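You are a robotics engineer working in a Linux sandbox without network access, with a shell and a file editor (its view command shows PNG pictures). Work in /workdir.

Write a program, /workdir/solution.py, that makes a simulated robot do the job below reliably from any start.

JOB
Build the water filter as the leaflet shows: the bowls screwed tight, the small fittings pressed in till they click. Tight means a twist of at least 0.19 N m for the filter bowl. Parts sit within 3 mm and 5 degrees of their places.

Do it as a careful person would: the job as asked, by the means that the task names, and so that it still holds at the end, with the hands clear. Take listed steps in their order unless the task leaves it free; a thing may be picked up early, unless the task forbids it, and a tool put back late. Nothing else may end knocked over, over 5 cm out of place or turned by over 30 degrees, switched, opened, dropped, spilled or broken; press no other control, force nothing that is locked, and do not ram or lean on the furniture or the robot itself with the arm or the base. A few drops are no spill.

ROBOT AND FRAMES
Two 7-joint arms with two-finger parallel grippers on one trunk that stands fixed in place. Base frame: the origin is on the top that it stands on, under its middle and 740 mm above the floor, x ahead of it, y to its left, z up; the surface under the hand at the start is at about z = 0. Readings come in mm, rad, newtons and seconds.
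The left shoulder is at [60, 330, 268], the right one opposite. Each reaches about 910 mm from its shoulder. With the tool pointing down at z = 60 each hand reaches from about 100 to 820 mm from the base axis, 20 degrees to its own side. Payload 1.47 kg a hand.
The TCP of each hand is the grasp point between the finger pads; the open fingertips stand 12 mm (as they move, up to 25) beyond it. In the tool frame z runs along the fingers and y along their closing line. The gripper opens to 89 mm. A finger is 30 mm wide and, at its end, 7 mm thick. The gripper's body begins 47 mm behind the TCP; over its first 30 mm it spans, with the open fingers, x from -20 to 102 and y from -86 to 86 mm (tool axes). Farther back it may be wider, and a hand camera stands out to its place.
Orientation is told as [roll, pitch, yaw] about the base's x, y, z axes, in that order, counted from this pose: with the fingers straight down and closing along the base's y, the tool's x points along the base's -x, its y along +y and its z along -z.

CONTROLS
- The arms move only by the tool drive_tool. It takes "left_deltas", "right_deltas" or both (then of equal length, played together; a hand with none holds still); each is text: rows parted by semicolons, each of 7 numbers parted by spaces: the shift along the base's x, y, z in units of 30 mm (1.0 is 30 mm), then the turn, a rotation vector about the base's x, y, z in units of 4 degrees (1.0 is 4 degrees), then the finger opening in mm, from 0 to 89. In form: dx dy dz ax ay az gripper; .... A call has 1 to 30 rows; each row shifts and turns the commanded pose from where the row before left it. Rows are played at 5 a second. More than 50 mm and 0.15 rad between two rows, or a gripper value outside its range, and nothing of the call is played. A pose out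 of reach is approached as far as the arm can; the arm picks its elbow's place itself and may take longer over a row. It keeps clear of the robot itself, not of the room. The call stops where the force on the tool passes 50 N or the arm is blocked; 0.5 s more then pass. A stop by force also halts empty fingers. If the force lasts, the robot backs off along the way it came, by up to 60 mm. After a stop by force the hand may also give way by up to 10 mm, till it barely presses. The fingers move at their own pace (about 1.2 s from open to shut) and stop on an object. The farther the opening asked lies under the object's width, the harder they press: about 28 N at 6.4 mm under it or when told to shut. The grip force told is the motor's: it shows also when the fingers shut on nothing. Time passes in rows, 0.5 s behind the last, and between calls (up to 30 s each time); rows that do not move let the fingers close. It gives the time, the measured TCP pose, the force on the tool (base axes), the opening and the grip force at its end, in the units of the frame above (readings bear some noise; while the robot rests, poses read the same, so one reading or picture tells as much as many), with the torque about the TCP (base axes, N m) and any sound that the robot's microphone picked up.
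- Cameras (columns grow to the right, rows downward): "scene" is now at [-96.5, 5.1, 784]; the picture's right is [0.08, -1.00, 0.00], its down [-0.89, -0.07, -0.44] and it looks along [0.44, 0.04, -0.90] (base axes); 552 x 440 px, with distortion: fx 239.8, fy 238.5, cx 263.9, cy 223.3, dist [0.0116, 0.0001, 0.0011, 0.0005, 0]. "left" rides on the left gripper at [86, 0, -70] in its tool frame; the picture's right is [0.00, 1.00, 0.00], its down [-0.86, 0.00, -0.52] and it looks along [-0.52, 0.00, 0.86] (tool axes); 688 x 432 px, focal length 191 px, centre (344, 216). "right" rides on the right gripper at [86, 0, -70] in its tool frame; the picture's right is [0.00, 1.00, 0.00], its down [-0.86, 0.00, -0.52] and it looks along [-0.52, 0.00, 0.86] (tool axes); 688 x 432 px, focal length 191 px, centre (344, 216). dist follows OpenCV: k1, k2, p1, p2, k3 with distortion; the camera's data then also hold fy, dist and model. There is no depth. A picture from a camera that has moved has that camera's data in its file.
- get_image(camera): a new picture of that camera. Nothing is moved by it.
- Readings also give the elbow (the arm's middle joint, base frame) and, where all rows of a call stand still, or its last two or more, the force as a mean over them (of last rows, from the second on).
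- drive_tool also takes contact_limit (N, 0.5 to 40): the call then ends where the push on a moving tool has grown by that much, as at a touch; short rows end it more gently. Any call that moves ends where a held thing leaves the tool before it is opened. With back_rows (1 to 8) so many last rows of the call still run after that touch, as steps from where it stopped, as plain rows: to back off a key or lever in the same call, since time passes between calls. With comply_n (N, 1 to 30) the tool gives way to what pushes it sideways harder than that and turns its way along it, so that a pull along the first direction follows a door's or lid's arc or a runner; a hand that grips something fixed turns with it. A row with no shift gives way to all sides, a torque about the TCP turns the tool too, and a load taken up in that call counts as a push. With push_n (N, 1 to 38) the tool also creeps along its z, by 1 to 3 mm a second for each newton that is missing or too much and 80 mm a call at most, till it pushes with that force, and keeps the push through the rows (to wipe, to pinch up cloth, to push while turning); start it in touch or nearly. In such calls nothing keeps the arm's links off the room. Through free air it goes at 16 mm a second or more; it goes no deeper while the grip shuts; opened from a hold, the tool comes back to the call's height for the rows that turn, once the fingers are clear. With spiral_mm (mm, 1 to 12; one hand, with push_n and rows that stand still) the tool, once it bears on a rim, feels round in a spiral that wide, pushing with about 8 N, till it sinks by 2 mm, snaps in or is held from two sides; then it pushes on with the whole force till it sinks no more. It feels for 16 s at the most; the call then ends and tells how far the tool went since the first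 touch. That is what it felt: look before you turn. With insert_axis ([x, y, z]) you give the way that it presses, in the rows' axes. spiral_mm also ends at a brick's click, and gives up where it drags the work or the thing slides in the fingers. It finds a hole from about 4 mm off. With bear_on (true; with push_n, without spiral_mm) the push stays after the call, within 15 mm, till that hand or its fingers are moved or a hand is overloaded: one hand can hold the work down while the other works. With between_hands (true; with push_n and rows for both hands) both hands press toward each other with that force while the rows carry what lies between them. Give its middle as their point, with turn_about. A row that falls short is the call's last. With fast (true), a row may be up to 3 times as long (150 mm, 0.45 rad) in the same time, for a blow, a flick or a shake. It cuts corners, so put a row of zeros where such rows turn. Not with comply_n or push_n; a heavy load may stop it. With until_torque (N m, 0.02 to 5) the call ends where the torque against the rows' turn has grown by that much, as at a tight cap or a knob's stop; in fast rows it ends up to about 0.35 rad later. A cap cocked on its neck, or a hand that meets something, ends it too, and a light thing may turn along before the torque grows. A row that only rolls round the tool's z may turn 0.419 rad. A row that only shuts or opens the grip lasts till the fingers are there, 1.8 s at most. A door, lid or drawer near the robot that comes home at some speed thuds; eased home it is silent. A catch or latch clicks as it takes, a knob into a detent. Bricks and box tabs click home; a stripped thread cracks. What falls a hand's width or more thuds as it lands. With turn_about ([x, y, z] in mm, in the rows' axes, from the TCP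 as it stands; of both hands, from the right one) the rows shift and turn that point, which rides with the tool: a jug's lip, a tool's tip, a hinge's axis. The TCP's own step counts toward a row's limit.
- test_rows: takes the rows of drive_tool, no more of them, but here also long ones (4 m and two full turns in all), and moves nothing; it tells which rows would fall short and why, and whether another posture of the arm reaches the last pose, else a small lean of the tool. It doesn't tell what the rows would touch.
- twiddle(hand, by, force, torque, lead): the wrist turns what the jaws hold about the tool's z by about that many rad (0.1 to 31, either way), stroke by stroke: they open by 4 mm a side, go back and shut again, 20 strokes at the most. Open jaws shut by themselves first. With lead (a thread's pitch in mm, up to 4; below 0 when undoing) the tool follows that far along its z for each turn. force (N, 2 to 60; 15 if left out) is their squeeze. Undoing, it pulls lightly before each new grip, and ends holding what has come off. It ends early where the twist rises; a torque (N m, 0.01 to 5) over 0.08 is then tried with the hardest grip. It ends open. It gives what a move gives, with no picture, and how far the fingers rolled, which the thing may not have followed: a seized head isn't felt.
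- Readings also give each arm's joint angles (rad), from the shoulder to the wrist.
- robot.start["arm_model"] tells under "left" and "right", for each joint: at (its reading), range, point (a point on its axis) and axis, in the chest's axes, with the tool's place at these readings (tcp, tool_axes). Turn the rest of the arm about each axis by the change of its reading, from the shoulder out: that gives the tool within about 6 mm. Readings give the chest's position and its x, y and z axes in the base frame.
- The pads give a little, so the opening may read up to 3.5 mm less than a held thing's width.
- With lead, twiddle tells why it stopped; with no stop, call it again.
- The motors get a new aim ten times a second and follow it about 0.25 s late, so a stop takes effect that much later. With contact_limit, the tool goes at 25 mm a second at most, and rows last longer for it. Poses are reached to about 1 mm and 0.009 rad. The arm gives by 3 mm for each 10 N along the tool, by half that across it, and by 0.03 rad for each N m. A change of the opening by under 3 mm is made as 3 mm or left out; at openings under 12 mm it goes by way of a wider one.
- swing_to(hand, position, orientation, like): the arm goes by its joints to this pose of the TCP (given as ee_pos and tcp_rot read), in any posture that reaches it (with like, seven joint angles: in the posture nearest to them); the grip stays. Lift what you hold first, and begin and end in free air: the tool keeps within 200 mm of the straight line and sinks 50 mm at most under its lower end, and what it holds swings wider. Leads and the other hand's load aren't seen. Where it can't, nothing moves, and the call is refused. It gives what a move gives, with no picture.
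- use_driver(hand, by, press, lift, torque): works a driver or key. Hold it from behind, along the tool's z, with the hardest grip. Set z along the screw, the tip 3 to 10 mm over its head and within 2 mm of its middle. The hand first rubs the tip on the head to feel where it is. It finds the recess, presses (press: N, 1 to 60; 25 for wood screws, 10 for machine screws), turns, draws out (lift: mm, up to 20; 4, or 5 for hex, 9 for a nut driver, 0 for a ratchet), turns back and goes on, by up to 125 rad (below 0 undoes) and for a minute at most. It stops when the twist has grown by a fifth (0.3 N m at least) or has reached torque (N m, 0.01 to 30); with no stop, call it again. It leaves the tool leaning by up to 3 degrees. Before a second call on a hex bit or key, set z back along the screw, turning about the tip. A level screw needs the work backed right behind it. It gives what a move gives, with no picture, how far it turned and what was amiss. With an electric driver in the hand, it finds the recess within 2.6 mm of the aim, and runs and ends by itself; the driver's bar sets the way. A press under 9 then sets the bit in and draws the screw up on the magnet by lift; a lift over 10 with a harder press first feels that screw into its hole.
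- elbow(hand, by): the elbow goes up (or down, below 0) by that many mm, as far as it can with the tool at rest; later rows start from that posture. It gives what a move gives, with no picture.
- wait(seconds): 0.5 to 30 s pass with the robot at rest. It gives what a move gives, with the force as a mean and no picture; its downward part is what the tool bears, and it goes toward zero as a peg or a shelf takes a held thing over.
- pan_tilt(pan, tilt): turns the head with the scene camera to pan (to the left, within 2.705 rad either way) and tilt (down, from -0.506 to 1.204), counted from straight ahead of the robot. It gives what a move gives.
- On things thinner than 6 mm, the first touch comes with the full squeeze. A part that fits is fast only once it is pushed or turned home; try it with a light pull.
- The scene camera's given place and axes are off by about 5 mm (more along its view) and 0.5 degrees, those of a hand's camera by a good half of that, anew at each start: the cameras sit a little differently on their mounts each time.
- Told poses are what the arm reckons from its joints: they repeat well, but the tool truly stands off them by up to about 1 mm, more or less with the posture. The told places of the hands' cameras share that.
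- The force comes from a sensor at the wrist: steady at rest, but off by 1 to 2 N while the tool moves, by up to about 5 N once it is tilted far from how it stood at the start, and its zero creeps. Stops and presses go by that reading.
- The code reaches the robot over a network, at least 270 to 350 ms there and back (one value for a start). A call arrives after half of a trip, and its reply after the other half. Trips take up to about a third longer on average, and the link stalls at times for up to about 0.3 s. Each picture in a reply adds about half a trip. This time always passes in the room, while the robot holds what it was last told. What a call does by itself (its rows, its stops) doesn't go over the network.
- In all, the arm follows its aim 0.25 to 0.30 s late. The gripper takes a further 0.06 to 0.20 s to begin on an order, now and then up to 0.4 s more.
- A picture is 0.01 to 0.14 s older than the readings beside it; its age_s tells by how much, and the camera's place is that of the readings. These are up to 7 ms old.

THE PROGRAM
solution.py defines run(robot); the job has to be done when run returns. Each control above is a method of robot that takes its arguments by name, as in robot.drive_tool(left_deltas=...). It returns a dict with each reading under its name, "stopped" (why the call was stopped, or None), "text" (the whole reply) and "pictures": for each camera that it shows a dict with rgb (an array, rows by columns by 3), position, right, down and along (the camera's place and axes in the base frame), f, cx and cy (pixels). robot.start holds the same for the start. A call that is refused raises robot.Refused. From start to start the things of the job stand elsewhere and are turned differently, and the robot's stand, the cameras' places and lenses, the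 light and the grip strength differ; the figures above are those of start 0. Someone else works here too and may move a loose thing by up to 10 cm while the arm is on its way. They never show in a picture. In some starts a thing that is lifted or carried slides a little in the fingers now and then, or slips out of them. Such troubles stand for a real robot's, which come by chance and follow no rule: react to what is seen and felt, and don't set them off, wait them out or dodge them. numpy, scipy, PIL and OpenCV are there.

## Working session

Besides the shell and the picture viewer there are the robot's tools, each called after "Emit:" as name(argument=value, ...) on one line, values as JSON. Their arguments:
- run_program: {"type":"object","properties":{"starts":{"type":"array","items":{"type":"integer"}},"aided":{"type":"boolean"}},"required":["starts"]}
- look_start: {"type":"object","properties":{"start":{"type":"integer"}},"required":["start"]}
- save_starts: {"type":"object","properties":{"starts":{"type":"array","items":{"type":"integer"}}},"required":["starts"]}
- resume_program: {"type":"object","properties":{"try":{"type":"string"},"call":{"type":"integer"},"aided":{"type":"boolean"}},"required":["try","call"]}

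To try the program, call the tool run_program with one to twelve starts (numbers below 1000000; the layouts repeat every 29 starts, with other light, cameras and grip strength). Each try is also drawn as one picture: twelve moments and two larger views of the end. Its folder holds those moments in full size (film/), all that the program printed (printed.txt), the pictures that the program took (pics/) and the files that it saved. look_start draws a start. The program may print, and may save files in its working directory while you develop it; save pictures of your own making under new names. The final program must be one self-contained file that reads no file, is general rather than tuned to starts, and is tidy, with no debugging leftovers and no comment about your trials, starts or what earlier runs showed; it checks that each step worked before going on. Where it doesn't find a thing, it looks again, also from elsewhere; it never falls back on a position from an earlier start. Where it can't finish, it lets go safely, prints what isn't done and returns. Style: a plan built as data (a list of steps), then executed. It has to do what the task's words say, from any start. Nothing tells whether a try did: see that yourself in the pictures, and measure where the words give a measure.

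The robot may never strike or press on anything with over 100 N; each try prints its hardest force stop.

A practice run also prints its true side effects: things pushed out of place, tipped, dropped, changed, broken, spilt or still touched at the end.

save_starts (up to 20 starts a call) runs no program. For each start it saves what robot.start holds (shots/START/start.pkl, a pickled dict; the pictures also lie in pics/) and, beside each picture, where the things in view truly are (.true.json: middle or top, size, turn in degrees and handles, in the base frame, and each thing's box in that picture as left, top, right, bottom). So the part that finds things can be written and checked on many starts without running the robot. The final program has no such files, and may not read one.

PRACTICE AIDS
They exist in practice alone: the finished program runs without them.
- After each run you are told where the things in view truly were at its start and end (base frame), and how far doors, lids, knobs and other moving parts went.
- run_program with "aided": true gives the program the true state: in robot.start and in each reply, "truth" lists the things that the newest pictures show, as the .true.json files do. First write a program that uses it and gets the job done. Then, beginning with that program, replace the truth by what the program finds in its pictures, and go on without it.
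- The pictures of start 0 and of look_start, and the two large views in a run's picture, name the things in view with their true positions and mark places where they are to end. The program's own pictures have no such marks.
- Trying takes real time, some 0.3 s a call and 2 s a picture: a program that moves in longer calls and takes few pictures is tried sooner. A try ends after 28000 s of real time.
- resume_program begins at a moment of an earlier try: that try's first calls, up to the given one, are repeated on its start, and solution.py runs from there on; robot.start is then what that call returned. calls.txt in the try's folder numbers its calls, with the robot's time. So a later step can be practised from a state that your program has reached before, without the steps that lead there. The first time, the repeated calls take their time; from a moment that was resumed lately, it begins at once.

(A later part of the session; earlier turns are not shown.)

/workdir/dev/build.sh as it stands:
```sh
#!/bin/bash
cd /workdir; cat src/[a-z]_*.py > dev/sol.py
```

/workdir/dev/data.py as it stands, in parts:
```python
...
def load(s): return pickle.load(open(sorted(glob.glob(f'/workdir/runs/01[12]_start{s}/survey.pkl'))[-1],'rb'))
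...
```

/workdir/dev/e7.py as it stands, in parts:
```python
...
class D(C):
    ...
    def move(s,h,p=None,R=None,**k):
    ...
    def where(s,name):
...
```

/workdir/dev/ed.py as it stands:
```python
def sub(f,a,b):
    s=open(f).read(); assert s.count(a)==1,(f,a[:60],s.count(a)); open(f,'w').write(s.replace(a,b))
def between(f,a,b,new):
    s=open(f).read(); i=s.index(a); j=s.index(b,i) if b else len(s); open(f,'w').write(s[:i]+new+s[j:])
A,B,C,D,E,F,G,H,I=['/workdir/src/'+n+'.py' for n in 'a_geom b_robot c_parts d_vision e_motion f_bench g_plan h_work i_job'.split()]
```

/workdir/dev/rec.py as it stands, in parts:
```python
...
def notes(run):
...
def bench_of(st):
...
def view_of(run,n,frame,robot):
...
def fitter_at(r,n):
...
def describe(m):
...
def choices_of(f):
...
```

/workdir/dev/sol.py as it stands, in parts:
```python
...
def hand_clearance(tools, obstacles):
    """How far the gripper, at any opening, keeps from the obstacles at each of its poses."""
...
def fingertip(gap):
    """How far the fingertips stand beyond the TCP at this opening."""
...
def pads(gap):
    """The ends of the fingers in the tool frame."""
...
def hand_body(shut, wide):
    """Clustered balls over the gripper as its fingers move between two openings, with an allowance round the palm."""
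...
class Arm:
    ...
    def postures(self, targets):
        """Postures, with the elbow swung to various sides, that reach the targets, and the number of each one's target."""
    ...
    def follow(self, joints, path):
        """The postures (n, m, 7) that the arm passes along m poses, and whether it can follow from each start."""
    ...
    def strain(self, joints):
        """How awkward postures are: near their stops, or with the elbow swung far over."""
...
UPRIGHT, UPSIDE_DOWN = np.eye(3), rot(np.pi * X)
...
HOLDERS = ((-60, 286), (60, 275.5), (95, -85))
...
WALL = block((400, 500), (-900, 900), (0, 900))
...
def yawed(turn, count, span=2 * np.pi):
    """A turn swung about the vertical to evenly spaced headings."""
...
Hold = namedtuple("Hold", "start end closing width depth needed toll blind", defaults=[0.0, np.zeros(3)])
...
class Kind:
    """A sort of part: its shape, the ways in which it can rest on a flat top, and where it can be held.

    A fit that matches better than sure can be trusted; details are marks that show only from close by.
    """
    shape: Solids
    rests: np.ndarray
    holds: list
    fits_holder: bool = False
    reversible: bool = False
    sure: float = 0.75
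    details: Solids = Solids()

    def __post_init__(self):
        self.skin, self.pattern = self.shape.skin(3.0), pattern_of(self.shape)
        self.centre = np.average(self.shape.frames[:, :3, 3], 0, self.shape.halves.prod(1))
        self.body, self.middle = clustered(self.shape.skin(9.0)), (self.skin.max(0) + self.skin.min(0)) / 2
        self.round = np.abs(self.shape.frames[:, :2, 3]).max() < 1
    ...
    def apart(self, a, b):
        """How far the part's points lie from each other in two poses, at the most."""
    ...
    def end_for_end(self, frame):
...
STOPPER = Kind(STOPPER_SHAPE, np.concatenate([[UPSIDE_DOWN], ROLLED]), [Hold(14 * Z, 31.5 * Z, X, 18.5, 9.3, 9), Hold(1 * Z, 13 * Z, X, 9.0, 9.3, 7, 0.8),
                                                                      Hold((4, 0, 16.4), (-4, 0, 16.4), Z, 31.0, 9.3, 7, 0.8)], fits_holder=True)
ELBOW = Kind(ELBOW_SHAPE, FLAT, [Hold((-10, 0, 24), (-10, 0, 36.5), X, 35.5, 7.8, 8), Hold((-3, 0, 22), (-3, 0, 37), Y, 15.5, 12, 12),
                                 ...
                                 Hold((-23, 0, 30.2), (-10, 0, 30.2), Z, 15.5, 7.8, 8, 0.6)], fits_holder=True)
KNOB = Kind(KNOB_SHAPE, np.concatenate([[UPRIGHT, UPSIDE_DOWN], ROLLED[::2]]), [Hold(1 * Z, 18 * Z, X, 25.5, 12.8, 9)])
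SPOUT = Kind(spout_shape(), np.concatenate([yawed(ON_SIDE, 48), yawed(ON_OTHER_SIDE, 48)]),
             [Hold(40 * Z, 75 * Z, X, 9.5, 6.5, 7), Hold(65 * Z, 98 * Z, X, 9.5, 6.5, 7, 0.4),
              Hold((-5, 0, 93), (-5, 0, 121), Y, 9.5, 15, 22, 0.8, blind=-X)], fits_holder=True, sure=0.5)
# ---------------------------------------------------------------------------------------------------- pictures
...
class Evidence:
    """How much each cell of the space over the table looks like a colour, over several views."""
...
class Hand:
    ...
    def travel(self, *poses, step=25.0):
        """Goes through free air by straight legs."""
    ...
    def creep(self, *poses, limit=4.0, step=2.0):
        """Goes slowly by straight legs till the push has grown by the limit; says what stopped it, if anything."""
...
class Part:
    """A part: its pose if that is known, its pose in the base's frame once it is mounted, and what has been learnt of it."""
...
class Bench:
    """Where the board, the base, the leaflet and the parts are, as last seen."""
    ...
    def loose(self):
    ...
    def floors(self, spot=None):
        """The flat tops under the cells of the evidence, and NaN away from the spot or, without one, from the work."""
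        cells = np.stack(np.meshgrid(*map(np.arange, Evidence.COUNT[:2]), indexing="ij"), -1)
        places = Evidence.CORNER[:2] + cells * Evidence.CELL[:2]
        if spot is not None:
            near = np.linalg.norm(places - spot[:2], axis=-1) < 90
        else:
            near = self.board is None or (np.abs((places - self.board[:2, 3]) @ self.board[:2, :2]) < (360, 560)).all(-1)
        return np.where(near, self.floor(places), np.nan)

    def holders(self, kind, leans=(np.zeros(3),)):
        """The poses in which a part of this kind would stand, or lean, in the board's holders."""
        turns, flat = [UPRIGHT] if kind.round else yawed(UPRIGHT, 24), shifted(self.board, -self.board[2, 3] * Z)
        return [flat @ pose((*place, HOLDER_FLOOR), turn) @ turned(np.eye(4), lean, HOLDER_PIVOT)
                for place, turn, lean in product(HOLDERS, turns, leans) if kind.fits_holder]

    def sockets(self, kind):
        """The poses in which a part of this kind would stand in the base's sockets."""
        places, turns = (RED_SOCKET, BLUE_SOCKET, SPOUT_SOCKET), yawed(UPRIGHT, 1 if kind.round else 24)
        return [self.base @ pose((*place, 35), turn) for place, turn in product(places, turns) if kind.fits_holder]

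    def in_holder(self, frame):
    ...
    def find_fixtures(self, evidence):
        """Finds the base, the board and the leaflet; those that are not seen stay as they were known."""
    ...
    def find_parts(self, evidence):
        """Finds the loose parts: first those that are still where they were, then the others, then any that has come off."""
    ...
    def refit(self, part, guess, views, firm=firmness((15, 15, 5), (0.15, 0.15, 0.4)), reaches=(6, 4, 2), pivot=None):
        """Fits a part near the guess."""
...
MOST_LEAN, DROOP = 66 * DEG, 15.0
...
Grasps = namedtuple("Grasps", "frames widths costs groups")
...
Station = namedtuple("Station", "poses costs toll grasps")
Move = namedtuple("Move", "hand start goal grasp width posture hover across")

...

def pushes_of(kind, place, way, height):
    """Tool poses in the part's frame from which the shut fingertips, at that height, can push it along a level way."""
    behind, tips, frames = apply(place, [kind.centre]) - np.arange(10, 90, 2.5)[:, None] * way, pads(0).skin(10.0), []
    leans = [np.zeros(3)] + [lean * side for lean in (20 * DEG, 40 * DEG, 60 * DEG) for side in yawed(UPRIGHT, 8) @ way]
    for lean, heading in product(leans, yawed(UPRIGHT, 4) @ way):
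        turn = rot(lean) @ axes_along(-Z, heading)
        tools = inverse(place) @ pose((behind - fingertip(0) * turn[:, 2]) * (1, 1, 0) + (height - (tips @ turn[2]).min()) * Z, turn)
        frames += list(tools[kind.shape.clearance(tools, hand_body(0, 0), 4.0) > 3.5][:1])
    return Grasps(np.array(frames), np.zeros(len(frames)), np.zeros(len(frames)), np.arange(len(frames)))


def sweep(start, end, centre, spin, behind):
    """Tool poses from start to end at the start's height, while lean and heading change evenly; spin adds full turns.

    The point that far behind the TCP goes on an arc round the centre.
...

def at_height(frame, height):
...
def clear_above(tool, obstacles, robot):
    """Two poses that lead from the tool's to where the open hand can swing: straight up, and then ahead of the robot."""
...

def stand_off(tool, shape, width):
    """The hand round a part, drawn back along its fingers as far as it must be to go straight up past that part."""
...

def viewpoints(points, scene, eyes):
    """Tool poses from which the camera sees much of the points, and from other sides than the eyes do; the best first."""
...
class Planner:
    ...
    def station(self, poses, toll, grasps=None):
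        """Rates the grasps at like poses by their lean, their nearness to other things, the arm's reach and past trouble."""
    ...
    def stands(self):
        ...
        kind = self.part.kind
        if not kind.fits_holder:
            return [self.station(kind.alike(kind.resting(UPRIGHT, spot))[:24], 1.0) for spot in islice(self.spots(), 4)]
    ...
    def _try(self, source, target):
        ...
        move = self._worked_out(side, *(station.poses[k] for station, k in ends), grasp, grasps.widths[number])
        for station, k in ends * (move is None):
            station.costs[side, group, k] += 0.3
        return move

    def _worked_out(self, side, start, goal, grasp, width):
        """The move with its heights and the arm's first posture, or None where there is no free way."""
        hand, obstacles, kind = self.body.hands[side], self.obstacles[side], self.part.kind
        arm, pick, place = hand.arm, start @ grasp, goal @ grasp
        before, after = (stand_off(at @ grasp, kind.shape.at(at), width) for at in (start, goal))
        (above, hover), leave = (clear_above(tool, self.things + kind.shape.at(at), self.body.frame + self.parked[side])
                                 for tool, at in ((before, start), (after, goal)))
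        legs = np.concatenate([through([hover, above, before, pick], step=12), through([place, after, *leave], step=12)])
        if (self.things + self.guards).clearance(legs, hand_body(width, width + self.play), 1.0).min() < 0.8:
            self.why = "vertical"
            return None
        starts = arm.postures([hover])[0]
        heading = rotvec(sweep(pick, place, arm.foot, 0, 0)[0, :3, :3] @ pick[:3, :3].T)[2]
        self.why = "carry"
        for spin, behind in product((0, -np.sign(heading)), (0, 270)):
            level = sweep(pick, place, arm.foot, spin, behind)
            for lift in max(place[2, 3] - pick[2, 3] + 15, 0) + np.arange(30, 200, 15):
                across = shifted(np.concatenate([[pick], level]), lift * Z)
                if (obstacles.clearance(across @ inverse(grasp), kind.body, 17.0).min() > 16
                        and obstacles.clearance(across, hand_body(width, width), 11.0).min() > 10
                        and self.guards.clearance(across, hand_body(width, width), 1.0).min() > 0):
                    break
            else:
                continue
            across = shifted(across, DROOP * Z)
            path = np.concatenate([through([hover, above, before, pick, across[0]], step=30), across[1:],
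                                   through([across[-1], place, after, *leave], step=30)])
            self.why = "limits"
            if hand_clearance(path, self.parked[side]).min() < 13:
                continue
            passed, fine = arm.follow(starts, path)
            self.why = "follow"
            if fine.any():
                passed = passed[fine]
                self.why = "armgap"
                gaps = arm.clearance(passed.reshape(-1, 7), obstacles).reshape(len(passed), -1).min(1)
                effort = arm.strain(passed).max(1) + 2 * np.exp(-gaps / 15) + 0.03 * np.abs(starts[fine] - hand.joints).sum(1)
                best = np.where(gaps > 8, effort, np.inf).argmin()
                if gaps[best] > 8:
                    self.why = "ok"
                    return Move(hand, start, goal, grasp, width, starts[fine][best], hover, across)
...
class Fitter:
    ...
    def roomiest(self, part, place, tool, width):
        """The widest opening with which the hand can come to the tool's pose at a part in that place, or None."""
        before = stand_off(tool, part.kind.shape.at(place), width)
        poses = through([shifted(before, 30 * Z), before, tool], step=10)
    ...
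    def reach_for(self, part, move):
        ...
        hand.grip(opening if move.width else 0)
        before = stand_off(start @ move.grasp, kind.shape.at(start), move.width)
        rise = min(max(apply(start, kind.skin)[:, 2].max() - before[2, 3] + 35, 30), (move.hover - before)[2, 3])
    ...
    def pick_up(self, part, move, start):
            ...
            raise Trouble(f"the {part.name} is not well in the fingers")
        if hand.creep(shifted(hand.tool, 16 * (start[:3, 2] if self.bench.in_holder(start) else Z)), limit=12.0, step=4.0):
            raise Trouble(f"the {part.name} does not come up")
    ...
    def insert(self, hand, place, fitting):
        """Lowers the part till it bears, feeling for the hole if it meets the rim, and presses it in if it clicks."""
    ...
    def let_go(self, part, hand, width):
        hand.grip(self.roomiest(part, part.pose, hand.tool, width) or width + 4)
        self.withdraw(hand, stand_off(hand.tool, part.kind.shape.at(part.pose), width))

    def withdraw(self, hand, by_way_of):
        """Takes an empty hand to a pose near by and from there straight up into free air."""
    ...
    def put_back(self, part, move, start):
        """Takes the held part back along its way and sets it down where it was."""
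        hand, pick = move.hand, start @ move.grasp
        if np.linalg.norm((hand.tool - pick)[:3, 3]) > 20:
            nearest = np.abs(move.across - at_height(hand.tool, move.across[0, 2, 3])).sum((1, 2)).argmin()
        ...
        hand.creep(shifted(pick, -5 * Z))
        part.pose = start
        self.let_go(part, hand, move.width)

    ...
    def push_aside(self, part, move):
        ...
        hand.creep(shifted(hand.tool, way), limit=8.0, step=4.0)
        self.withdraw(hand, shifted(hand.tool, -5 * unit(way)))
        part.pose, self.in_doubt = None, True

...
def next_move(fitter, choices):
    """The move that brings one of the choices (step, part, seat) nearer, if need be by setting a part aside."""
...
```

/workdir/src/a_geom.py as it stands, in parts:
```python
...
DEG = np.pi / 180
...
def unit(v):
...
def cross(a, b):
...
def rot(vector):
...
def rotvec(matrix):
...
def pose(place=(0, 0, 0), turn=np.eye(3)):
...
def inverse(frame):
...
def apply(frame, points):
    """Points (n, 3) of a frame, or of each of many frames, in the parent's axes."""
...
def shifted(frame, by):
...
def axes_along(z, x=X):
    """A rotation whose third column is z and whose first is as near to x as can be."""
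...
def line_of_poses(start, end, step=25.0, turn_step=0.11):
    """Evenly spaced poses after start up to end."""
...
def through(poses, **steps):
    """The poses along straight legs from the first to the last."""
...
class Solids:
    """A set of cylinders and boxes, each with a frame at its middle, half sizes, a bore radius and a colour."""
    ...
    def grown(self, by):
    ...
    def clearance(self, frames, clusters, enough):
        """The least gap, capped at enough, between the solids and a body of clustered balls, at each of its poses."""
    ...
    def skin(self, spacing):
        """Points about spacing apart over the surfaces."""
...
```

```bash
cd /workdir; python3 - <<'E'
import sys; sys.path.insert(0,'dev')
from ed import *
# stand_off with guards
between(G,'def stand_off(','def viewpoints(','''def stand_off(tool, shape, width, guards):
    """The hand round a part, drawn back along its fingers as far as it must be to go straight up past that part."""
    for back in (0, 15, 25, 35, 45, 60, 80):
        place = shifted(tool, -back * tool[:3, 2])
        if (shape + guards.grown(1)).clearance(line_of_poses(place, shifted(place, 100 * Z), 5), hand_body(width + 10, width + 10), 1.0).min() > 0:
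            break
    return place


''')
sub(G,'''Move = namedtuple("Move", "hand start goal grasp width posture hover across")''','''Move = namedtuple("Move", "hand start goal grasp width posture hover lift across")''')
between(G,'    def _worked_out(self',None,'''    def _worked_out(self, side, start, goal, grasp, width):
        """The move with its heights and the arm's first posture, or None where there is no free way."""
        hand, obstacles, kind = self.body.hands[side], self.obstacles[side], self.part.kind
        arm, pick, place = hand.arm, start @ grasp, goal @ grasp
        before, after = (stand_off(at @ grasp, kind.shape.at(at), width, self.body.guards) for at in (start, goal))
        (above, hover), leave = (clear_above(tool, self.things + kind.shape.at(at), self.body.frame + self.parked[side])
                                 for tool, at in ((before, start), (after, goal)))
        legs = np.concatenate([through([hover, above, before, pick], step=12), through([place, after, *leave], step=12)])
        if (self.things + self.guards).clearance(legs, hand_body(width, width + self.play), 1.0).min() < 0.8:
            self.why = "vertical"
            return None
        starts = arm.postures([hover])[0]
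        self.why = "carry"
        for lift, across in self._carries(side, pick, place, grasp, width) if width else [(np.zeros(3), np.array([pick, place]))]:
            path = np.concatenate([through([hover, above, before, pick, shifted(pick, lift), across[0]], step=30),
                                   through([*across, place, after, *leave], step=30)])
            self.why = "limits"
            if hand_clearance(path, self.parked[side]).min() < 13:
                continue
            passed, fine = arm.follow(starts, path)
            self.why = "follow"
            if fine.any():
                passed = passed[fine]
                self.why = "armgap"
                gaps = arm.clearance(passed.reshape(-1, 7), obstacles).reshape(len(passed), -1).min(1)
                effort = arm.strain(passed).max(1) + 2 * np.exp(-gaps / 15) + 0.03 * np.abs(starts[fine] - hand.joints).sum(1)
                best = np.where(gaps > 8, effort, np.inf).argmin()
                if gaps[best] > 8:
                    self.why = "ok"
                    return Move(hand, start, goal, grasp, width, starts[fine][best], hover, lift, across)
        return None

    def _lift(self, pick, grasp, width):
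        """The first shift of the gripped part: straight up or, beside something tall, back along the fingers; or None."""
        start, body, tall = pick @ inverse(grasp), self.part.kind.body, self.body.frame + WALL.at(self.bench.board)
        if self.bench.in_holder(start):
            return 16 * start[:3, 2]
        for lift in (16 * Z, *(-back * pick[:3, 2] for back in (35, 55, 80))):
            away, up = through([pick, shifted(pick, lift)], step=8), through([shifted(pick, lift), shifted(pick, lift + 90 * Z)], step=15)
            if (tall.clearance(up @ inverse(grasp), body, 17.0).min() > 16
                    and self.guards.clearance(np.concatenate([away, up]), hand_body(width, width), 1.0).min() > 0
                    and (not lift[:2].any() or self.things.clearance(away[1:] @ inverse(grasp), body, 1.0).min() > 0)):
                return lift
        return None

    def _carries(self, side, pick, place, grasp, width):
        """Free ways for the gripped part: its first shift, and the level poses from there to above the place."""
        if (lift := self._lift(pick, grasp, width)) is None:
            return
        out, obstacles, foot, shut = shifted(pick, lift), self.obstacles[side], self.body.hands[side].arm.foot, hand_body(width, width)
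        heading = rotvec(sweep(out, place, foot, 0, 0)[0, :3, :3] @ pick[:3, :3].T)[2]
        for spin, behind in product((0, -np.sign(heading)), (0, 270)):
            level = np.concatenate([[out], sweep(out, place, foot, spin, behind)])
            for height in max(place[2, 3] + 15, pick[2, 3], out[2, 3] - 30) + np.arange(30, 200, 15):
                across = shifted(level, (height - out[2, 3]) * Z)
                if (obstacles.clearance(across @ inverse(grasp), self.part.kind.body, 17.0).min() > 16
                        and obstacles.clearance(across, shut, 11.0).min() > 10 and self.guards.clearance(across, shut, 1.0).min() > 0):
                    yield lift, shifted(across, DROOP * Z)
                    break
''')
between(G,'def pushes_of(','def sweep(','''def pushes_of(kind, place, way, height):
    """Tool poses in the part's frame from which the shut fingertips, at that height, can push it along a level way."""
    centre, side, tips, found = apply(place, [kind.centre])[0], cross(Z, way), pads(0).skin(10.0), []
    leans = [np.zeros(3)] + [lean * axis for lean in (20 * DEG, 40 * DEG, 60 * DEG) for axis in yawed(UPRIGHT, 8) @ way]
    for lean, heading, aside in product(leans, yawed(UPRIGHT, 4) @ way, (0, -9, 9)):
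        turn, behind = rot(lean) @ axes_along(-Z, heading), centre + aside * side - np.arange(10, 90, 2.5)[:, None] * way
        tools = inverse(place) @ pose((behind - fingertip(0) * turn[:, 2]) * (1, 1, 0) + (height - (tips @ turn[2]).min()) * Z, turn)
        found += [(tool, 0.0, abs(aside) / 3) for tool in tools[kind.shape.clearance(tools, hand_body(0, 0), 4.0) > 3.5][:1]]
    return Grasps(*map(np.array, zip(*found)), np.arange(len(found)))


''')
sub(G,"""        for station, k in ends * (move is None):
            station.costs[side, group, k] += 0.3""","""        for station, k in ends * (move is None):
            station.costs[side, group, k] += 0.3 if move is None and grasps.widths[number] else np.inf""")
sub(G,"0.3 if move is None and grasps.widths[number] else np.inf","0.3 if grasps.widths[number] else np.inf")
sub(H,"before = stand_off(tool, part.kind.shape.at(place), width)","before = stand_off(tool, part.kind.shape.at(place), width, self.body.guards)")
sub(H,"before = stand_off(start @ move.grasp, kind.shape.at(start), move.width)","before = stand_off(start @ move.grasp, kind.shape.at(start), move.width, self.body.guards)")
sub(H,"stand_off(hand.tool, part.kind.shape.at(part.pose), width))","stand_off(hand.tool, part.kind.shape.at(part.pose), width, self.body.guards))")
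sub(H,"shifted(hand.tool, 16 * (start[:3, 2] if self.bench.in_holder(start) else Z))","shifted(hand.tool, move.lift)")
between(H,"        hand, pick = move.hand, start @ move.grasp\n","        part.pose = start\n",'''        hand, pick, height = move.hand, start @ move.grasp, move.across[0, 2, 3]
        if np.linalg.norm((hand.tool - pick)[:3, 3]) > np.linalg.norm(move.lift) + 4:
            nearest = np.abs(move.across - at_height(hand.tool, height)).sum((1, 2)).argmin()
            hand.creep(shifted(hand.tool, 15 * Z), limit=12.0, step=4.0)
            hand.travel(at_height(hand.tool, height), *move.across[nearest::-1], at_height(shifted(pick, move.lift), height))
            hand.creep(shifted(pick, move.lift + 4 * Z), step=5.0)
        hand.creep(pick, shifted(pick, -5 * Z))
''')
sub(H,"        self.withdraw(hand, shifted(hand.tool, -5 * unit(way)))\n","        self.withdraw(hand, stand_off(shifted(hand.tool, -5 * unit(way)), Solids(), 0, self.body.guards))\n")
# spout only in its own holder
sub(C,"    fits_holder: bool = False\n","    holders: tuple = ()\n")
s=open(C).read(); s=s.replace("fits_holder=True, sure=0.5","holders=HOLDERS[2:], sure=0.5").replace("fits_holder=True","holders=HOLDERS"); open(C,'w').write(s)
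sub(F,"for place, turn, lean in product(HOLDERS, turns, leans) if kind.fits_holder]","for place, turn, lean in product(kind.holders, turns, leans)]")
sub(F,"product(places, turns) if kind.fits_holder]","product(places, turns) if kind.holders]")
sub(G,"if not kind.fits_holder:","if not kind.holders:")
E
grep -n "fits_holder" src/*.py dev/harness.py dev/rec.py; sed -n '/^def line_of_poses/,/^def through/p' src/a_geom.py; bash dev/build.sh; IDS="0 8 13 21 31 34 40 41 58 127 111"; (OMP_NUM_THREADS=1 timeout 570 python3 dev/corner.py 0 2 $IDS > /tmp/c0.txt 2>&1 &  OMP_NUM_THREADS=1 timeout 570 python3 dev/corner.py 1 2 $IDS > /tmp/c1.txt 2>&1; wait); cat /tmp/c0.txt /tmp/c1.txt | sort -n | cut -c1-250
```

```text
def line_of_poses(start, end, step=25.0, turn_step=0.11):
    """Evenly spaced poses after start up to end."""
    turn, way = rotvec(end[:3, :3] @ start[:3, :3].T), end[:3, 3] - start[:3, 3]
    count = max(1, int(np.ceil(max(np.linalg.norm(way) / step, np.linalg.norm(turn) / turn_step))))
    share = np.arange(1, count + 1)[:, None] / count
    return pose(start[:3, 3] + share * way, rot(share * turn) @ start[:3, :3])


def through(poses, **steps):
0 FAIL stopper ['col'] [ 94. 264.   9.] ax [9. 4. 0.] base [246.  36.] [] 25s
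8 ok cartridge ['col'] [ 140. -309.   17.] ax [-2. 10.  0.] base [245.  85.] ['move'] 8s
13 ok bowl ['col'] [ 129. -272.   28.] ax [-6.  8. -0.] base [246.  33.] ['push[-24.  87.]', 'move'] 26s
21 ok cartridge ['wall'] [ 690. -439.   17.] ax [ -1. -10.   0.] base [246.  35.] ['move'] 5s
31 ok cartridge ['mast'] [-34. -58.  17.] ax [ 9. -4.  0.] base [246. 134.] ['move'] 14s
34 ok stopper ['wall'] [697. 303.   9.] ax [ -3. -10.   0.] base [247.  35.] ['push[-11.  89.]', 'move'] 27s
40 ok bowl ['col'] [ 139. -248.   32.] ax [-10.   1.  -1.] base [247.  35.] ['move'] 4s
41 ok bowl ['wall'] [ 677. -298.   28.] ax [  0. -10.  -0.] base [246.  34.] ['push[-36.  83.]', 'push[-22.  21.]', 'move'] 144s
58 ok bowl ['col'] [ 158. -408.   28.] ax [-10.   2.  -0.] base [245.  34.] ['move'] 4s
111 ok bowl ['wall'] [609. 337.  28.] ax [ 5. -9. -0.] base [197.  38.] ['move'] 4s
127 ok cartridge ['col'] [  72. -249.   17.] ax [-10.   1.   0.] base [246. 134.] ['move'] 27s
```

```bash
cd /workdir; python3 - <<'E'
import sys; sys.path.insert(0,'dev')
from ed import *
sub(G,'''            path = np.concatenate([through([hover, above, before, pick, shifted(pick, lift), across[0]], step=30),
                                   through([*across, place, after, *leave], step=30)])
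''','''            path = through([hover, above, before, pick, shifted(pick, lift), *across, place, after, *leave], step=30, turn_step=0.14)
''')
E
bash dev/build.sh; cat > /tmp/q.py <<'E'
import sys,time; sys.path.insert(0,'/workdir/dev')
from rec import *
for r,n in (('024_start125',138),('024_start125',171),('024_start125',238)):
    f=fitter_at(r,n); t=time.time()
    step,p,m=next_move(f,choices_of(f)); print(p.name,describe(m),m.lift.round(),(m.start@m.grasp)[:3,3].round(),time.time()-t)
E
OMP_NUM_THREADS=1 python3 /tmp/q.py; grep -n "^ *171 \|^171 " runs/024_start125/calls.txt
```

```text
orange cartridge left 15>15@15 cam low w35 [ 205. -304.    8.] -> [196. -97.  52.] [ 0.  0. 16.] [ 205. -304.   58.] 8.0632164478302
bowl left 0>0@-90 cam up w56 [342.  26.  36.] -> [455. 282.  28.] [ 0.  0. 16.] [295.  52.  43.] 15.007388591766357
white cartridge left 24>38@60 cam low w72 [ 137. -277.   27.] -> [366.  72.  25.] [ 4. 14. 32.] [ 117. -240.   35.] 5.8339080810546875
171:171 359.3 s get_image
```

```bash
cd /workdir; echo '{"try":"024_start125","call":238}' > dev/resume.json; cat solution.py; cat > dev/opts.py <<'E'
_adv=sol.advance
def adv(fitter,steps):
    if steps[0].stage>1: raise RuntimeError('enough')
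    _adv(fitter,steps)
sol.advance=adv
E
(OMP_NUM_THREADS=1 nohup python3 dev/corner.py 0 1 > /tmp/call.txt 2>&1 &) ; sleep 1
```

```text
import sys; sys.path.insert(0,'/workdir/dev')
from harness import run
```

Emit:
resume_program(try="024_start125", call=238, aided=true)

```text
start 125: the program ran to its end; ended at 992 s after 220 calls; force stops 0; side effects: none; picture: runs/025_start125/film.png
truly, at the start (base frame, mm): white cartridge middle [200.0, -229.0, 44.0], turned -7.0 degrees; black cartridge middle [130.0, 194.0, 44.0], turned -21.0 degrees; orange cartridge middle [205.0, -304.0, 44.0], turned -66.0 degrees; filter bowl middle [299.0, 50.0, 36.0], turned -29.0 degrees; filter bowl middle [308.0, -205.0, 57.0], turned -90.0 degrees; filter bowl middle [349.0, -326.0, 36.0], turned -2.0 degrees; filter spout middle [353.0, -127.0, 76.0], turned 0.0 degrees; inlet elbow middle [197.0, 227.0, 16.0], turned 152.0 degrees; flush stopper middle [166.0, 273.0, 18.0], turned 100.0 degrees; flow knob middle [354.0, -22.0, 19.0], turned -85.0 degrees; water filter leaflet middle [545.0, -36.0, 133.0], turned -96.0 degrees; beige work board middle [258.0, -15.0, 12.0], turned -90.0 degrees; filter base middle [196.0, -15.0, 39.0], turned -90.0 degrees
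truly, at the end (base frame, mm): white cartridge middle [196.0, 74.0, 88.0], turned 7.0 degrees; black cartridge middle [196.0, -12.0, 88.0], turned -31.0 degrees; orange cartridge middle [196.0, -98.0, 88.0], turned -67.0 degrees; filter bowl middle [461.0, 330.0, 29.0], turned 0.0 degrees; filter bowl middle [308.0, -205.0, 57.0], turned -90.0 degrees; filter bowl middle [349.0, -326.0, 36.0], turned -2.0 degrees; filter spout middle [352.0, -131.0, 75.0], turned 0.0 degrees; inlet elbow middle [197.0, 227.0, 16.0], turned 152.0 degrees; flush stopper middle [166.0, 273.0, 18.0], turned 100.0 degrees; flow knob middle [354.0, -22.0, 19.0], turned -85.0 degrees; filter base middle [196.0, -15.0, 39.0], turned -90.0 degrees; beige work board middle [258.0, -15.0, 12.0], turned -90.0 degrees; water filter leaflet middle [545.0, -36.0, 133.0], turned -96.0 degrees
Trying again: the right hand has lost what it held.
Trying again: the left hand has lost what it held.
[458] ABORT enough
```

```bash
cd /workdir; cut -c1-200 runs/025_start125/brief.txt | grep -v "round\|sight"; grep -v "\['move'\]" /tmp/call.txt | cut -c1-200; wc -l /tmp/call.txt
```

```text
[268] SURVEY 8 base [195.8 -14.8   8. ] leaflet True | bowl err[-1.   0.3 -1. ] tilt90/90 | bowl err[-0.7 -0.  -0.1] tilt90/90 | bowl err[-0.3 -0.2 -0.4] tilt0/0 | flow k err[-0.3  0.1  0. ] tilt0/0 |
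[268] MOVE white cartridge left 20>20@56 cam low w 0.0 [ 137. -277.   27.] -> [  62. -227.   27.] via t552 cpu35
[273]   recheck  0.67/109 [2.2 0.3 0. ][0.3 0.5 0.1] err[1.4 1.  0. ] tilt97/97
[277]   recheck  0.64/125 [-0.6 -0.2 -0.1][ 0.4  0.6 -0.6] err[1.  1.  0.2] tilt97/97
[321] SURVEY 8 base [195.9 -14.9   8. ] leaflet True | bowl err[-1.1  0.1 -1.1] tilt90/90 | bowl err[-0.6 -0.2 -0.1] tilt90/90 | bowl err[-0.2 -0.3 -0.4] tilt0/0 | flow k err[-0.4 -0.   0. ] tilt0/0 |
[321] MOVE white cartridge right 30>15@-60 cam low w 72.5 [  72. -241.   17.] -> [304.  72.  25.] via t684 cpu55
[326]   recheck  0.85/120 [-0.1  0.2 -0.3][ 0.   0.2 -0.2] err[-0.2  0.1  0.1] tilt90/90
[330]   recheck  0.85/134 [ 0.  -0.1 -0.2][ 0.   0.2 -1. ] err[-0.1  0.3  0.2] tilt90/90
[333]   grip gap 72.0 off [-0.2  0.7  0.1] F [0.6 0.2 0.2]
[338]   in_hand 0.45/104 0.64/105 [ 0.  -0.1  0.1][ 0.  0. -0.] err[ 1.3 -1.1  0.4] tilt90/90
[347]   in_hand2 0.52/128 0.68/130 [-1.2 -0.4  1. ][ 0.  -0.9  0. ] err[ 0.4  0.5 -0.5] tilt90/90
[352] TROUBLE the right hand has lost what it held
[386] SURVEY 8 base [195.9 -14.9   8. ] leaflet True | bowl err[-0.8  0.1 -1. ] tilt90/90 | bowl err[-0.7  0.1 -0.1] tilt90/90 | bowl err[-0.4  0.  -0.4] tilt0/0 | flow k err[-0.2 -0.   0. ] tilt0/0 |
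[386] MOVE white cartridge left 30>60@30 cam up w 35.0 [356. 109.  25.] -> [196.  73.  52.] final t828 cpu72
[389]   recheck  0.97/109 [0.4 0.4 0.3][-0.5  0.9  0.2] err[ 0.   0.6 -0.3] tilt89/90
[393]   recheck  0.96/126 [-0.2  0.   0.2][-0.4  0.8  0.2] err[-0.   0.7 -0.4] tilt89/90
[396]   grip gap 34.4 off [ 0.1  0.9 -0.1] F [0.  0.  0.1]
[398] TROUBLE the left hand has lost what it held
[431] SURVEY 8 base [195.9 -14.9   8. ] leaflet True | bowl err[-1.3  0.  -1. ] tilt90/90 | bowl err[-0.4  0.  -0.1] tilt90/90 | bowl err[-0.1 -0.2 -0.4] tilt0/0 | flow k err[-0.3  0.   0. ] tilt0/0 |
[431] MOVE white cartridge right 38>52@30 cam up w 35.0 [353. 125.  25.] -> [196.  73.  52.] final t926 cpu89
[435]   recheck  0.97/108 [ 1.6 -0.4  0.7][-0.4  0.8  0.2] err[ 1.9 -0.4  0.1] tilt89/90
[439]   recheck  0.95/122 [0.  0.2 0.8][-0.4  0.9  0.1] err[ 1.9 -0.2  0.2] tilt89/90
[442]   grip gap 34.4 off [0.5 0.3 0.1] F [-0.9 -0.7  3.2]
[446]   in_hand 0.46/107 0.77/108 [ 1.3 -0.2 -0.1][-0.   0.2  0. ] err[ 0.9 -0.2  0.1] tilt0/180
[450]   in_hand 0.49/105 0.88/108 [ 1.1 -0.4  0.2][-0.1  0.5  0.1] err[ 0.3  0.3 -0.6] tilt1/179
[453]   down [ 0.3  1.2 -0.3] F [0.6 0.1 0.7] gap 34.4 []
[458]   confirm  0.87/109 [0.4 0.9 0.3][-0.2  0.   0. ] err[ 0.3 -1.1  0.5] tilt0/180
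[458] ABORT enough
0 FAIL stopper ['col'] [ 94. 264.   9.] ax [9. 4. 0.] base [246.  36.] [] 25s
10 ok knob ['base'] [312. -41.  21.] ax [-2. 10.  0.] base [248.  37.] ['push[47. 77.]', 'move'] 26s
13 ok bowl ['col'] [ 129. -272.   28.] ax [-6.  8. -0.] base [246.  33.] ['push[-24.  87.]', 'move'] 28s
23 ok knob ['base'] [307. -47.  21.] ax [-10.  -1.   0.] base [247.  35.] ['push[60. 67.]', 'move'] 27s
34 ok stopper ['wall'] [697. 303.   9.] ax [ -3. -10.   0.] base [247.  35.] ['push[-11.  89.]', 'move'] 26s
41 ok bowl ['wall'] [ 677. -298.   28.] ax [  0. -10.  -0.] base [246.  34.] ['push[-36.  83.]', 'push[-22.  21.]', 'move'] 111s
55 ok bowl ['base'] [322. 153.  36.] ax [-0. 10. -0.] base [244.  35.] ['push[60.  2.]', 'move'] 18s
75 ok cartridge ['part'] [ 234. -290.   25.] ax [ 9. -4.  0.] base [197.  35.] ['other:move', 'move'] 4s
86 ok elbow ['part'] [365.  21.  16.] ax [10. -2.  0.] base [245. 136.] ['push[ 88. -19.]', 'move'] 75s
89 ok bowl ['leaf'] [ 457. -114.   28.] ax [ -0. -10.   0.] base [246.  34.] ['push[ -1. -30.]', 'move'] 25s
96 ok knob ['part'] [372.  41.  21.] ax [ 8. -5.  0.] base [246. 136.] ['push[49. 76.]', 'move'] 23s
97 ok cartridge ['base'] [ 286. -129.   25.] ax [ 9. -3.  0.] base [197. -11.] ['other:move', 'move'] 14s
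99 ok knob ['leaf'] [464.  73.  13.] ax [  1. -10.   0.] base [248.  37.] ['push[-3. 30.]', 'push[-3. 30.]', 'push[-10.  89.]', 'move'] 63s
105 ok cartridge ['part'] [ 277. -224.   25.] ax [-10.  -1.   0.] base [247.  35.] ['other:move', 'move'] 16s
110 ok knob ['base'] [307. -66.  21.] ax [-10.  -2.   0.] base [247.  34.] ['push[51. 74.]', 'move'] 20s
112 ok cartridge ['part'] [ 350. -334.   25.] ax [ 1. 10.  0.] base [197. -11.] ['other:move', 'move'] 4s
115 ok knob ['base'] [310.  14.  21.] ax [-3. 10.  0.] base [246.  86.] ['push[48. 37.]', 'move'] 15s
125 ok bowl ['base'] [323.  50.  36.] ax [ 0. 10. -0.] base [246.  33.] ['push[64. 63.]', 'move'] 21s
126 ok cartridge ['part'] [ 278. -225.   25.] ax [-9. -3.  0.] base [247.  35.] ['other:move', 'move'] 6s
141 FAIL bowl ['wall'] [ 678. -198.   28.] ax [ -0. -10.  -0.] base [244.  34.] ['push[ 0. 30.]', 'push[ 0. 30.]'] 44s
142 ok stopper ['wall'] [696. 584.   9.] ax [ -0. -10.   0.] base [246.  36.] ['push[-34.  84.]', 'move'] 15s
146 ok cartridge ['part'] [555. 271.  17.] ax [-8. -6.  0.] base [246.  35.] ['push[-29.  -6.]', 'push[59. 11.]', 'push[-59. -11.]', 'push[29.  6.]', 'push[-59.  12.]', 'move'] 154s
163 ok bowl ['base'] [325. 146.  36.] ax [-0. 10. -0.] base [247.  35.] ['push[60.  1.]', 'move'] 16s
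173 ok knob ['base'] [308. 112.  21.] ax [-1. 10.  0.] base [245.  36.] ['push[ 87. -22.]', 'move'] 14s
174 ok spout ['leaf'] [ 459. -118.   10.] ax [  1. -10.   0.] base [247.  37.] ['push[-14.  27.]', 'push[-14.  27.]', 'push[-3. 30.]', 'move'] 54s
181 FAIL stopper ['leaf'] [591. 176.   9.] ax [  1. -10.   0.] base [247.  34.] [] 21s
193 ok bowl ['wall'] [ 678. -303.   28.] ax [  0. -10.  -0.] base [244.  34.] ['push[-35.  83.]', 'push[-12.  28.]', 'move'] 89s
210 LONG knob ['leaf'] [ 475. -106.   13.] ax [-3. -9.  0.] base [246.  36.] ['push[-1. 30.]', 'push[  1. -30.]', 'push[-1. 30.]', 'push[  1. -30.]', 'push[-1. 30.]', 'push[  1. -30.]', 'push[-1. 30.]
211 ok bowl ['col'] [ 134. -277.   28.] ax [-6.  8. -0.] base [246.  35.] ['push[-18.  88.]', 'move'] 17s
240 /tmp/call.txt
```

```bash
cd /workdir; rm dev/opts.py; sed -n '/^348 /,/^353 /p' runs/025_start125/log.txt | cut -c1-330; python3 - <<'E'
import sys; sys.path.insert(0,'dev')
from ed import *
sub(C,"[Hold(1 * Z, 18 * Z, X, 25.5, 12.8, 9)])","\n            [Hold(1 * Z, 18 * Z, X, 25.5, 12.8, 9), Hold((11, 0, 9.2), (-11, 0, 9.2), Z, 18.5, 12.8, 10, 1.0)])")
sub(C,"ROLLED[::2]]), \n","ROLLED[::2]]),\n")
sub(F,"(360, 560)","(405, 590)")
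E
bash dev/build.sh; cat > dev/det2.py <<'E'
# det2.py shard n : first surveys of recent runs, found anew
import sys,time; sys.path.insert(0,'/workdir/dev')
from rec import *
np.set_printoptions(precision=0,suppress=True,linewidth=200)
runs=sorted(glob.glob('/workdir/runs/02[134]_*'))[int(sys.argv[1])::int(sys.argv[2])]
for run in runs:
    k=next(k for k in notes(run) if k['what']=='survey'); old=bench_of(k['state'])
    views=[view_of(run,*v) for v in k['views']]
    b=Bench([Part(p.name,p.kind) for p in old.parts]); ev=Evidence(views); t=time.time()
    b.find_fixtures(ev); b.find_parts(ev)
    out=[]
    for p in b.parts:
        if p.pose is None: out.append(p.name+' NONE'); continue
        d=min([min(p.kind.apart(p.pose,q.pose),p.kind.apart(p.kind.end_for_end(p.pose),q.pose) if p.kind.reversible else 1e9) for q in old.parts if q.kind is p.kind and q.pose is not None] or [999])
        if d>3: out.append('%s %.0f'%(p.name,d))
    print(os.path.basename(run),out,'%.0fs'%(time.time()-t),flush=True)
E
(OMP_NUM_THREADS=1 python3 dev/det2.py 0 2 > /tmp/d0.txt 2>&1 & OMP_NUM_THREADS=1 python3 dev/det2.py 1 2 > /tmp/d1.txt 2>&1; wait); cat /tmp/d0.txt /tmp/d1.txt | tr '\n' ';'; echo; OMP_NUM_THREADS=1 python3 dev/corner.py 0 1 10 23 96 99 110 210 | cut -c1-200
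```

```text
348 t754 swing_to left  p[293.8 349.6 320.8] r[10.9 -5.1 82.5] F[0.  0.4 0. ] M[-0.06, -0.02, 0.02] gap88.7/0.1 dq0.05 
349 t757 swing_to left  p[294.6 492.6 305.2] r[ 15.9  -6.2 113.3] F[ 0.2  0.2 -0.3] M[-0.04, 0.01, 0.02] gap88.7/0.1 dq0.08 
350 t759 swing_to left  p[205.6 633.3 282.2] r[ 18.4  -2.  142.4] F[ 0.3  0.1 -0.2] M[-0.01, 0.02, 0.01] gap88.7/0.0 dq0.10 
351 t761 swing_to left  p[ 33.8 714.6 268.3] r[ 16.2   5.9 172.2] F[ 0.3  0.2 -0.3] M[-0.03, 0.04, 0.0] gap88.7/0.0 dq0.14 
352 t764 drive_tool right  rows9 g0.00 p[340.4  80.6  73.8] r[  0.  -14.2 119.8] F[-0.2  0.3  0.3] M[-0.06, -0.04, 0.0] gap20.7/1.6 stopped in row 9 (right hand): the held thing left the tool; the commanded pose is now the measured one
#### [352] TROUBLE the right hand has lost what it held
353 t766 drive_tool right {'contact_limit': 10.0} rows5 g0.00 p[340.7  80.3  93.9] r[ -0.1 -14.2 119.9] F[-0.3  0.2  0. ] M[-0.05, -0.04, -0.02] gap0.0/20.1 
021_start30 [] 18s;021_start39 [] 18s;021_start47 [] 18s;021_start55 [] 19s;023_start102 [] 18s;023_start106 [] 19s;023_start110 [] 19s;023_start112 [] 18s;024_start119 [] 18s;024_start122 [] 18s;024_start130 [] 17s;024_start137 [] 18s;021_start37 [] 18s;021_start45 [] 17s;021_start50 [] 18s;021_start57 [] 18s;023_start104 [] 18s;023_start107 ['white cartridge 68'] 18s;023_start111 [] 19s;023_start87 [] 18s;024_start121 [] 18s;024_start125 [] 18s;024_start135 [] 18s;024_start143 [] 17s;
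Still running in the background as job /tmp/bash_jobs.1000/d7cd021f0ae9 (pid 10205).
```

```bash
cd /workdir; head -4 runs/023_start107/brief.txt | cut -c1-700; grep TROUBLE runs/023_start107/brief.txt; cat > /tmp/q.py <<'E'
import sys,time; sys.path.insert(0,'/workdir/dev')
from rec import *
np.set_printoptions(precision=1,suppress=True,linewidth=200)
run='/workdir/runs/023_start107'
k=next(k for k in notes(run) if k['what']=='survey'); old=bench_of(k['state'])
views=[view_of(run,*v) for v in k['views']]
b=Bench([Part(p.name,p.kind) for p in old.parts]); ev=Evidence(views)
b.find_fixtures(ev); b.find_parts(ev)
for B in (old,b):
    p=[p for p in B.parts if 'white' in p.name][0]; print(apply(p.pose,[p.kind.middle]),p.pose[:3,2],p.certain,B.refit(p,p.pose,views).match)
print([(t['centre'],t['tilt']) for ts in k['truth'] for t in ts if 'white' in t['name']][:2])
E
OMP_NUM_THREADS=1 python3 /tmp/q.py; cat /tmp/bash_jobs.1000/d7cd021f0ae9/stdout | tail -6
```

```text
[36] SURVEY 8 base [245.5  35.1   8. ] leaflet True | bowl err[ 0.3 -0.5 -0.1] tilt90/90 | bowl err[ 0.  -0.5 -0.1] tilt90/90 | bowl err[ 0.7  0.2 -0.1] tilt90/90 | orange err[ 0.1 -0.3  0.1] tilt0/0 | flow k err[-0.2  0.2 -0. ] tilt0/0 | flush  err[ 0.3 -0.6 -1.1] tilt90/90 | inlet  err[-0.1  0.4 -0.3] tilt90/90 | black  err[-0.7  0.4  0.1] tilt0/0 | white  err[391.1 389.9 -26.6] tilt90/0? | spout err[-0.2 -0.1 -1.9] tilt5/4 yaw-0
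[50] INSPECT white cartridge 3 LOST
[85] SURVEY 15 base [245.3  35.    7.9] leaflet True | bowl err[-0.3 -1.2 -0. ] tilt90/90 | bowl err[-0.5 -0.3 -0.1] tilt90/90 | bowl err[-0.1  1.1 -0. ] tilt90/90 | orange err[-0.1 -0.5  0.1] tilt0/0 | flow k err[ 0.3  0.2 -0. ] tilt0/0 | flush  err[ 0.1 -0.3 -1.1] tilt90/90 | inlet  err[-0.1  0.7 -0.3] tilt90/90 | black  err[-1.2  0.4  0.1] tilt0/0 | white  err[-0.  -0.3  0.1] tilt0/0 | spout err[-0.3  0.2 -1.8] tilt5/4 yaw2
[85] MOVE black cartridge right 0>0@90 cam up w 35.0 [184. 243.   8.] -> [245.  38.  52.] final t176 cpu42
[[619.1 209.9  17.4]] [-1.  0.  0.] False 0.43902439024390244
[[646.8 197.8  17.4]] [-0. -1.  0.] False 0.4722222222222222
[([228.0, -180.0, 44.0], 0), ([228.0, -180.0, 44.0], 0)]
10 ok knob ['base'] [312. -41.  21.] ax [-2. 10.  0.] base [248.  37.] ['move'] 5s
23 ok knob ['base'] [307. -47.  21.] ax [-10.  -1.   0.] base [247.  35.] ['push[60. 67.]', 'move'] 21s
96 ok knob ['part'] [372.  41.  21.] ax [ 8. -5.  0.] base [246. 136.] ['push[49. 76.]', 'move'] 35s
99 ok knob ['leaf'] [464.  73.  13.] ax [  1. -10.   0.] base [248.  37.] ['move'] 3s
110 ok knob ['base'] [307. -66.  21.] ax [-10.  -2.   0.] base [247.  34.] ['push[51. 74.]', 'move'] 47s
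210 LONG knob ['leaf'] [ 475. -106.   13.] ax [-3. -9.  0.] base [246.  36.] ['push[-1. 30.]', 'push[  1. -30.]', 'push[-1. 30.]', 'push[  1. -30.]', 'push[-1. 30.]', 'push[  1. -30.]', 'push[-1. 30.]
```

```bash
cd /workdir; OMP_NUM_THREADS=1 python3 dev/cdiag.py 210 | cut -c1-200; cat > /tmp/q.py <<'E'
import sys,time; sys.path.insert(0,'/workdir/dev')
from rec import *
np.set_printoptions(precision=1,suppress=True,linewidth=200)
r,n,k,P,near=pickle.load(open('/workdir/dev/corner.pkl','rb'))[210]; f=fitter_at(r,n); b=f.bench
print(r,n,b.leaflet[:3,3],b.leaflet[:3,0],[(p.name,p.pose[:3,3]) for p in b.loose()])
E
python3 /tmp/q.py
```

```text
== 210 flow knob [ 475.3 -106.3   12.6] [-0.3 -0.9  0. ] start finite [0 0] base [245.7  36. ]
aside None {}
[-0.  1.] 7 [[14, 14], [3, 3], [1, 1], [0, 0], [0, 0], [0, 0], [0, 0]] right 20>20@-88 cam up w0 [478. -98.  13.] -> [477. -68.  13.] {'ok': 1}
[-0.4  0.9] 5 [[3, 5], [2, 4], [1, 2], [0, 0], [0, 0]] None {'vertical': 3}
[-0.7  0.7] 3 [[0, 0], [0, 0], [0, 0]] None {}
[-0.9  0.3] 2 [[0, 0], [0, 0]] None {}
[-1. -0.] 2 [[0, 0], [0, 0]] None {}
[-0.9 -0.4] 2 [[0, 0], [0, 0]] None {}
[-0.7 -0.7] 3 [[0, 0], [0, 0], [0, 0]] None {}
[-0.3 -0.9] 6 [[0, 0], [0, 0], [0, 0], [0, 0], [0, 0], [0, 0]] None {}
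[ 0. -1.] 5 [[3, 3], [3, 3], [0, 0], [0, 0], [0, 0]] None {}
023_start111 480 [495.5  14.9   0. ] [ 1. -0.  0.] [('flow knob', array([361. , -76.6,   8. ])), ('spout', array([403.2, -48.4,   9.5]))]
```

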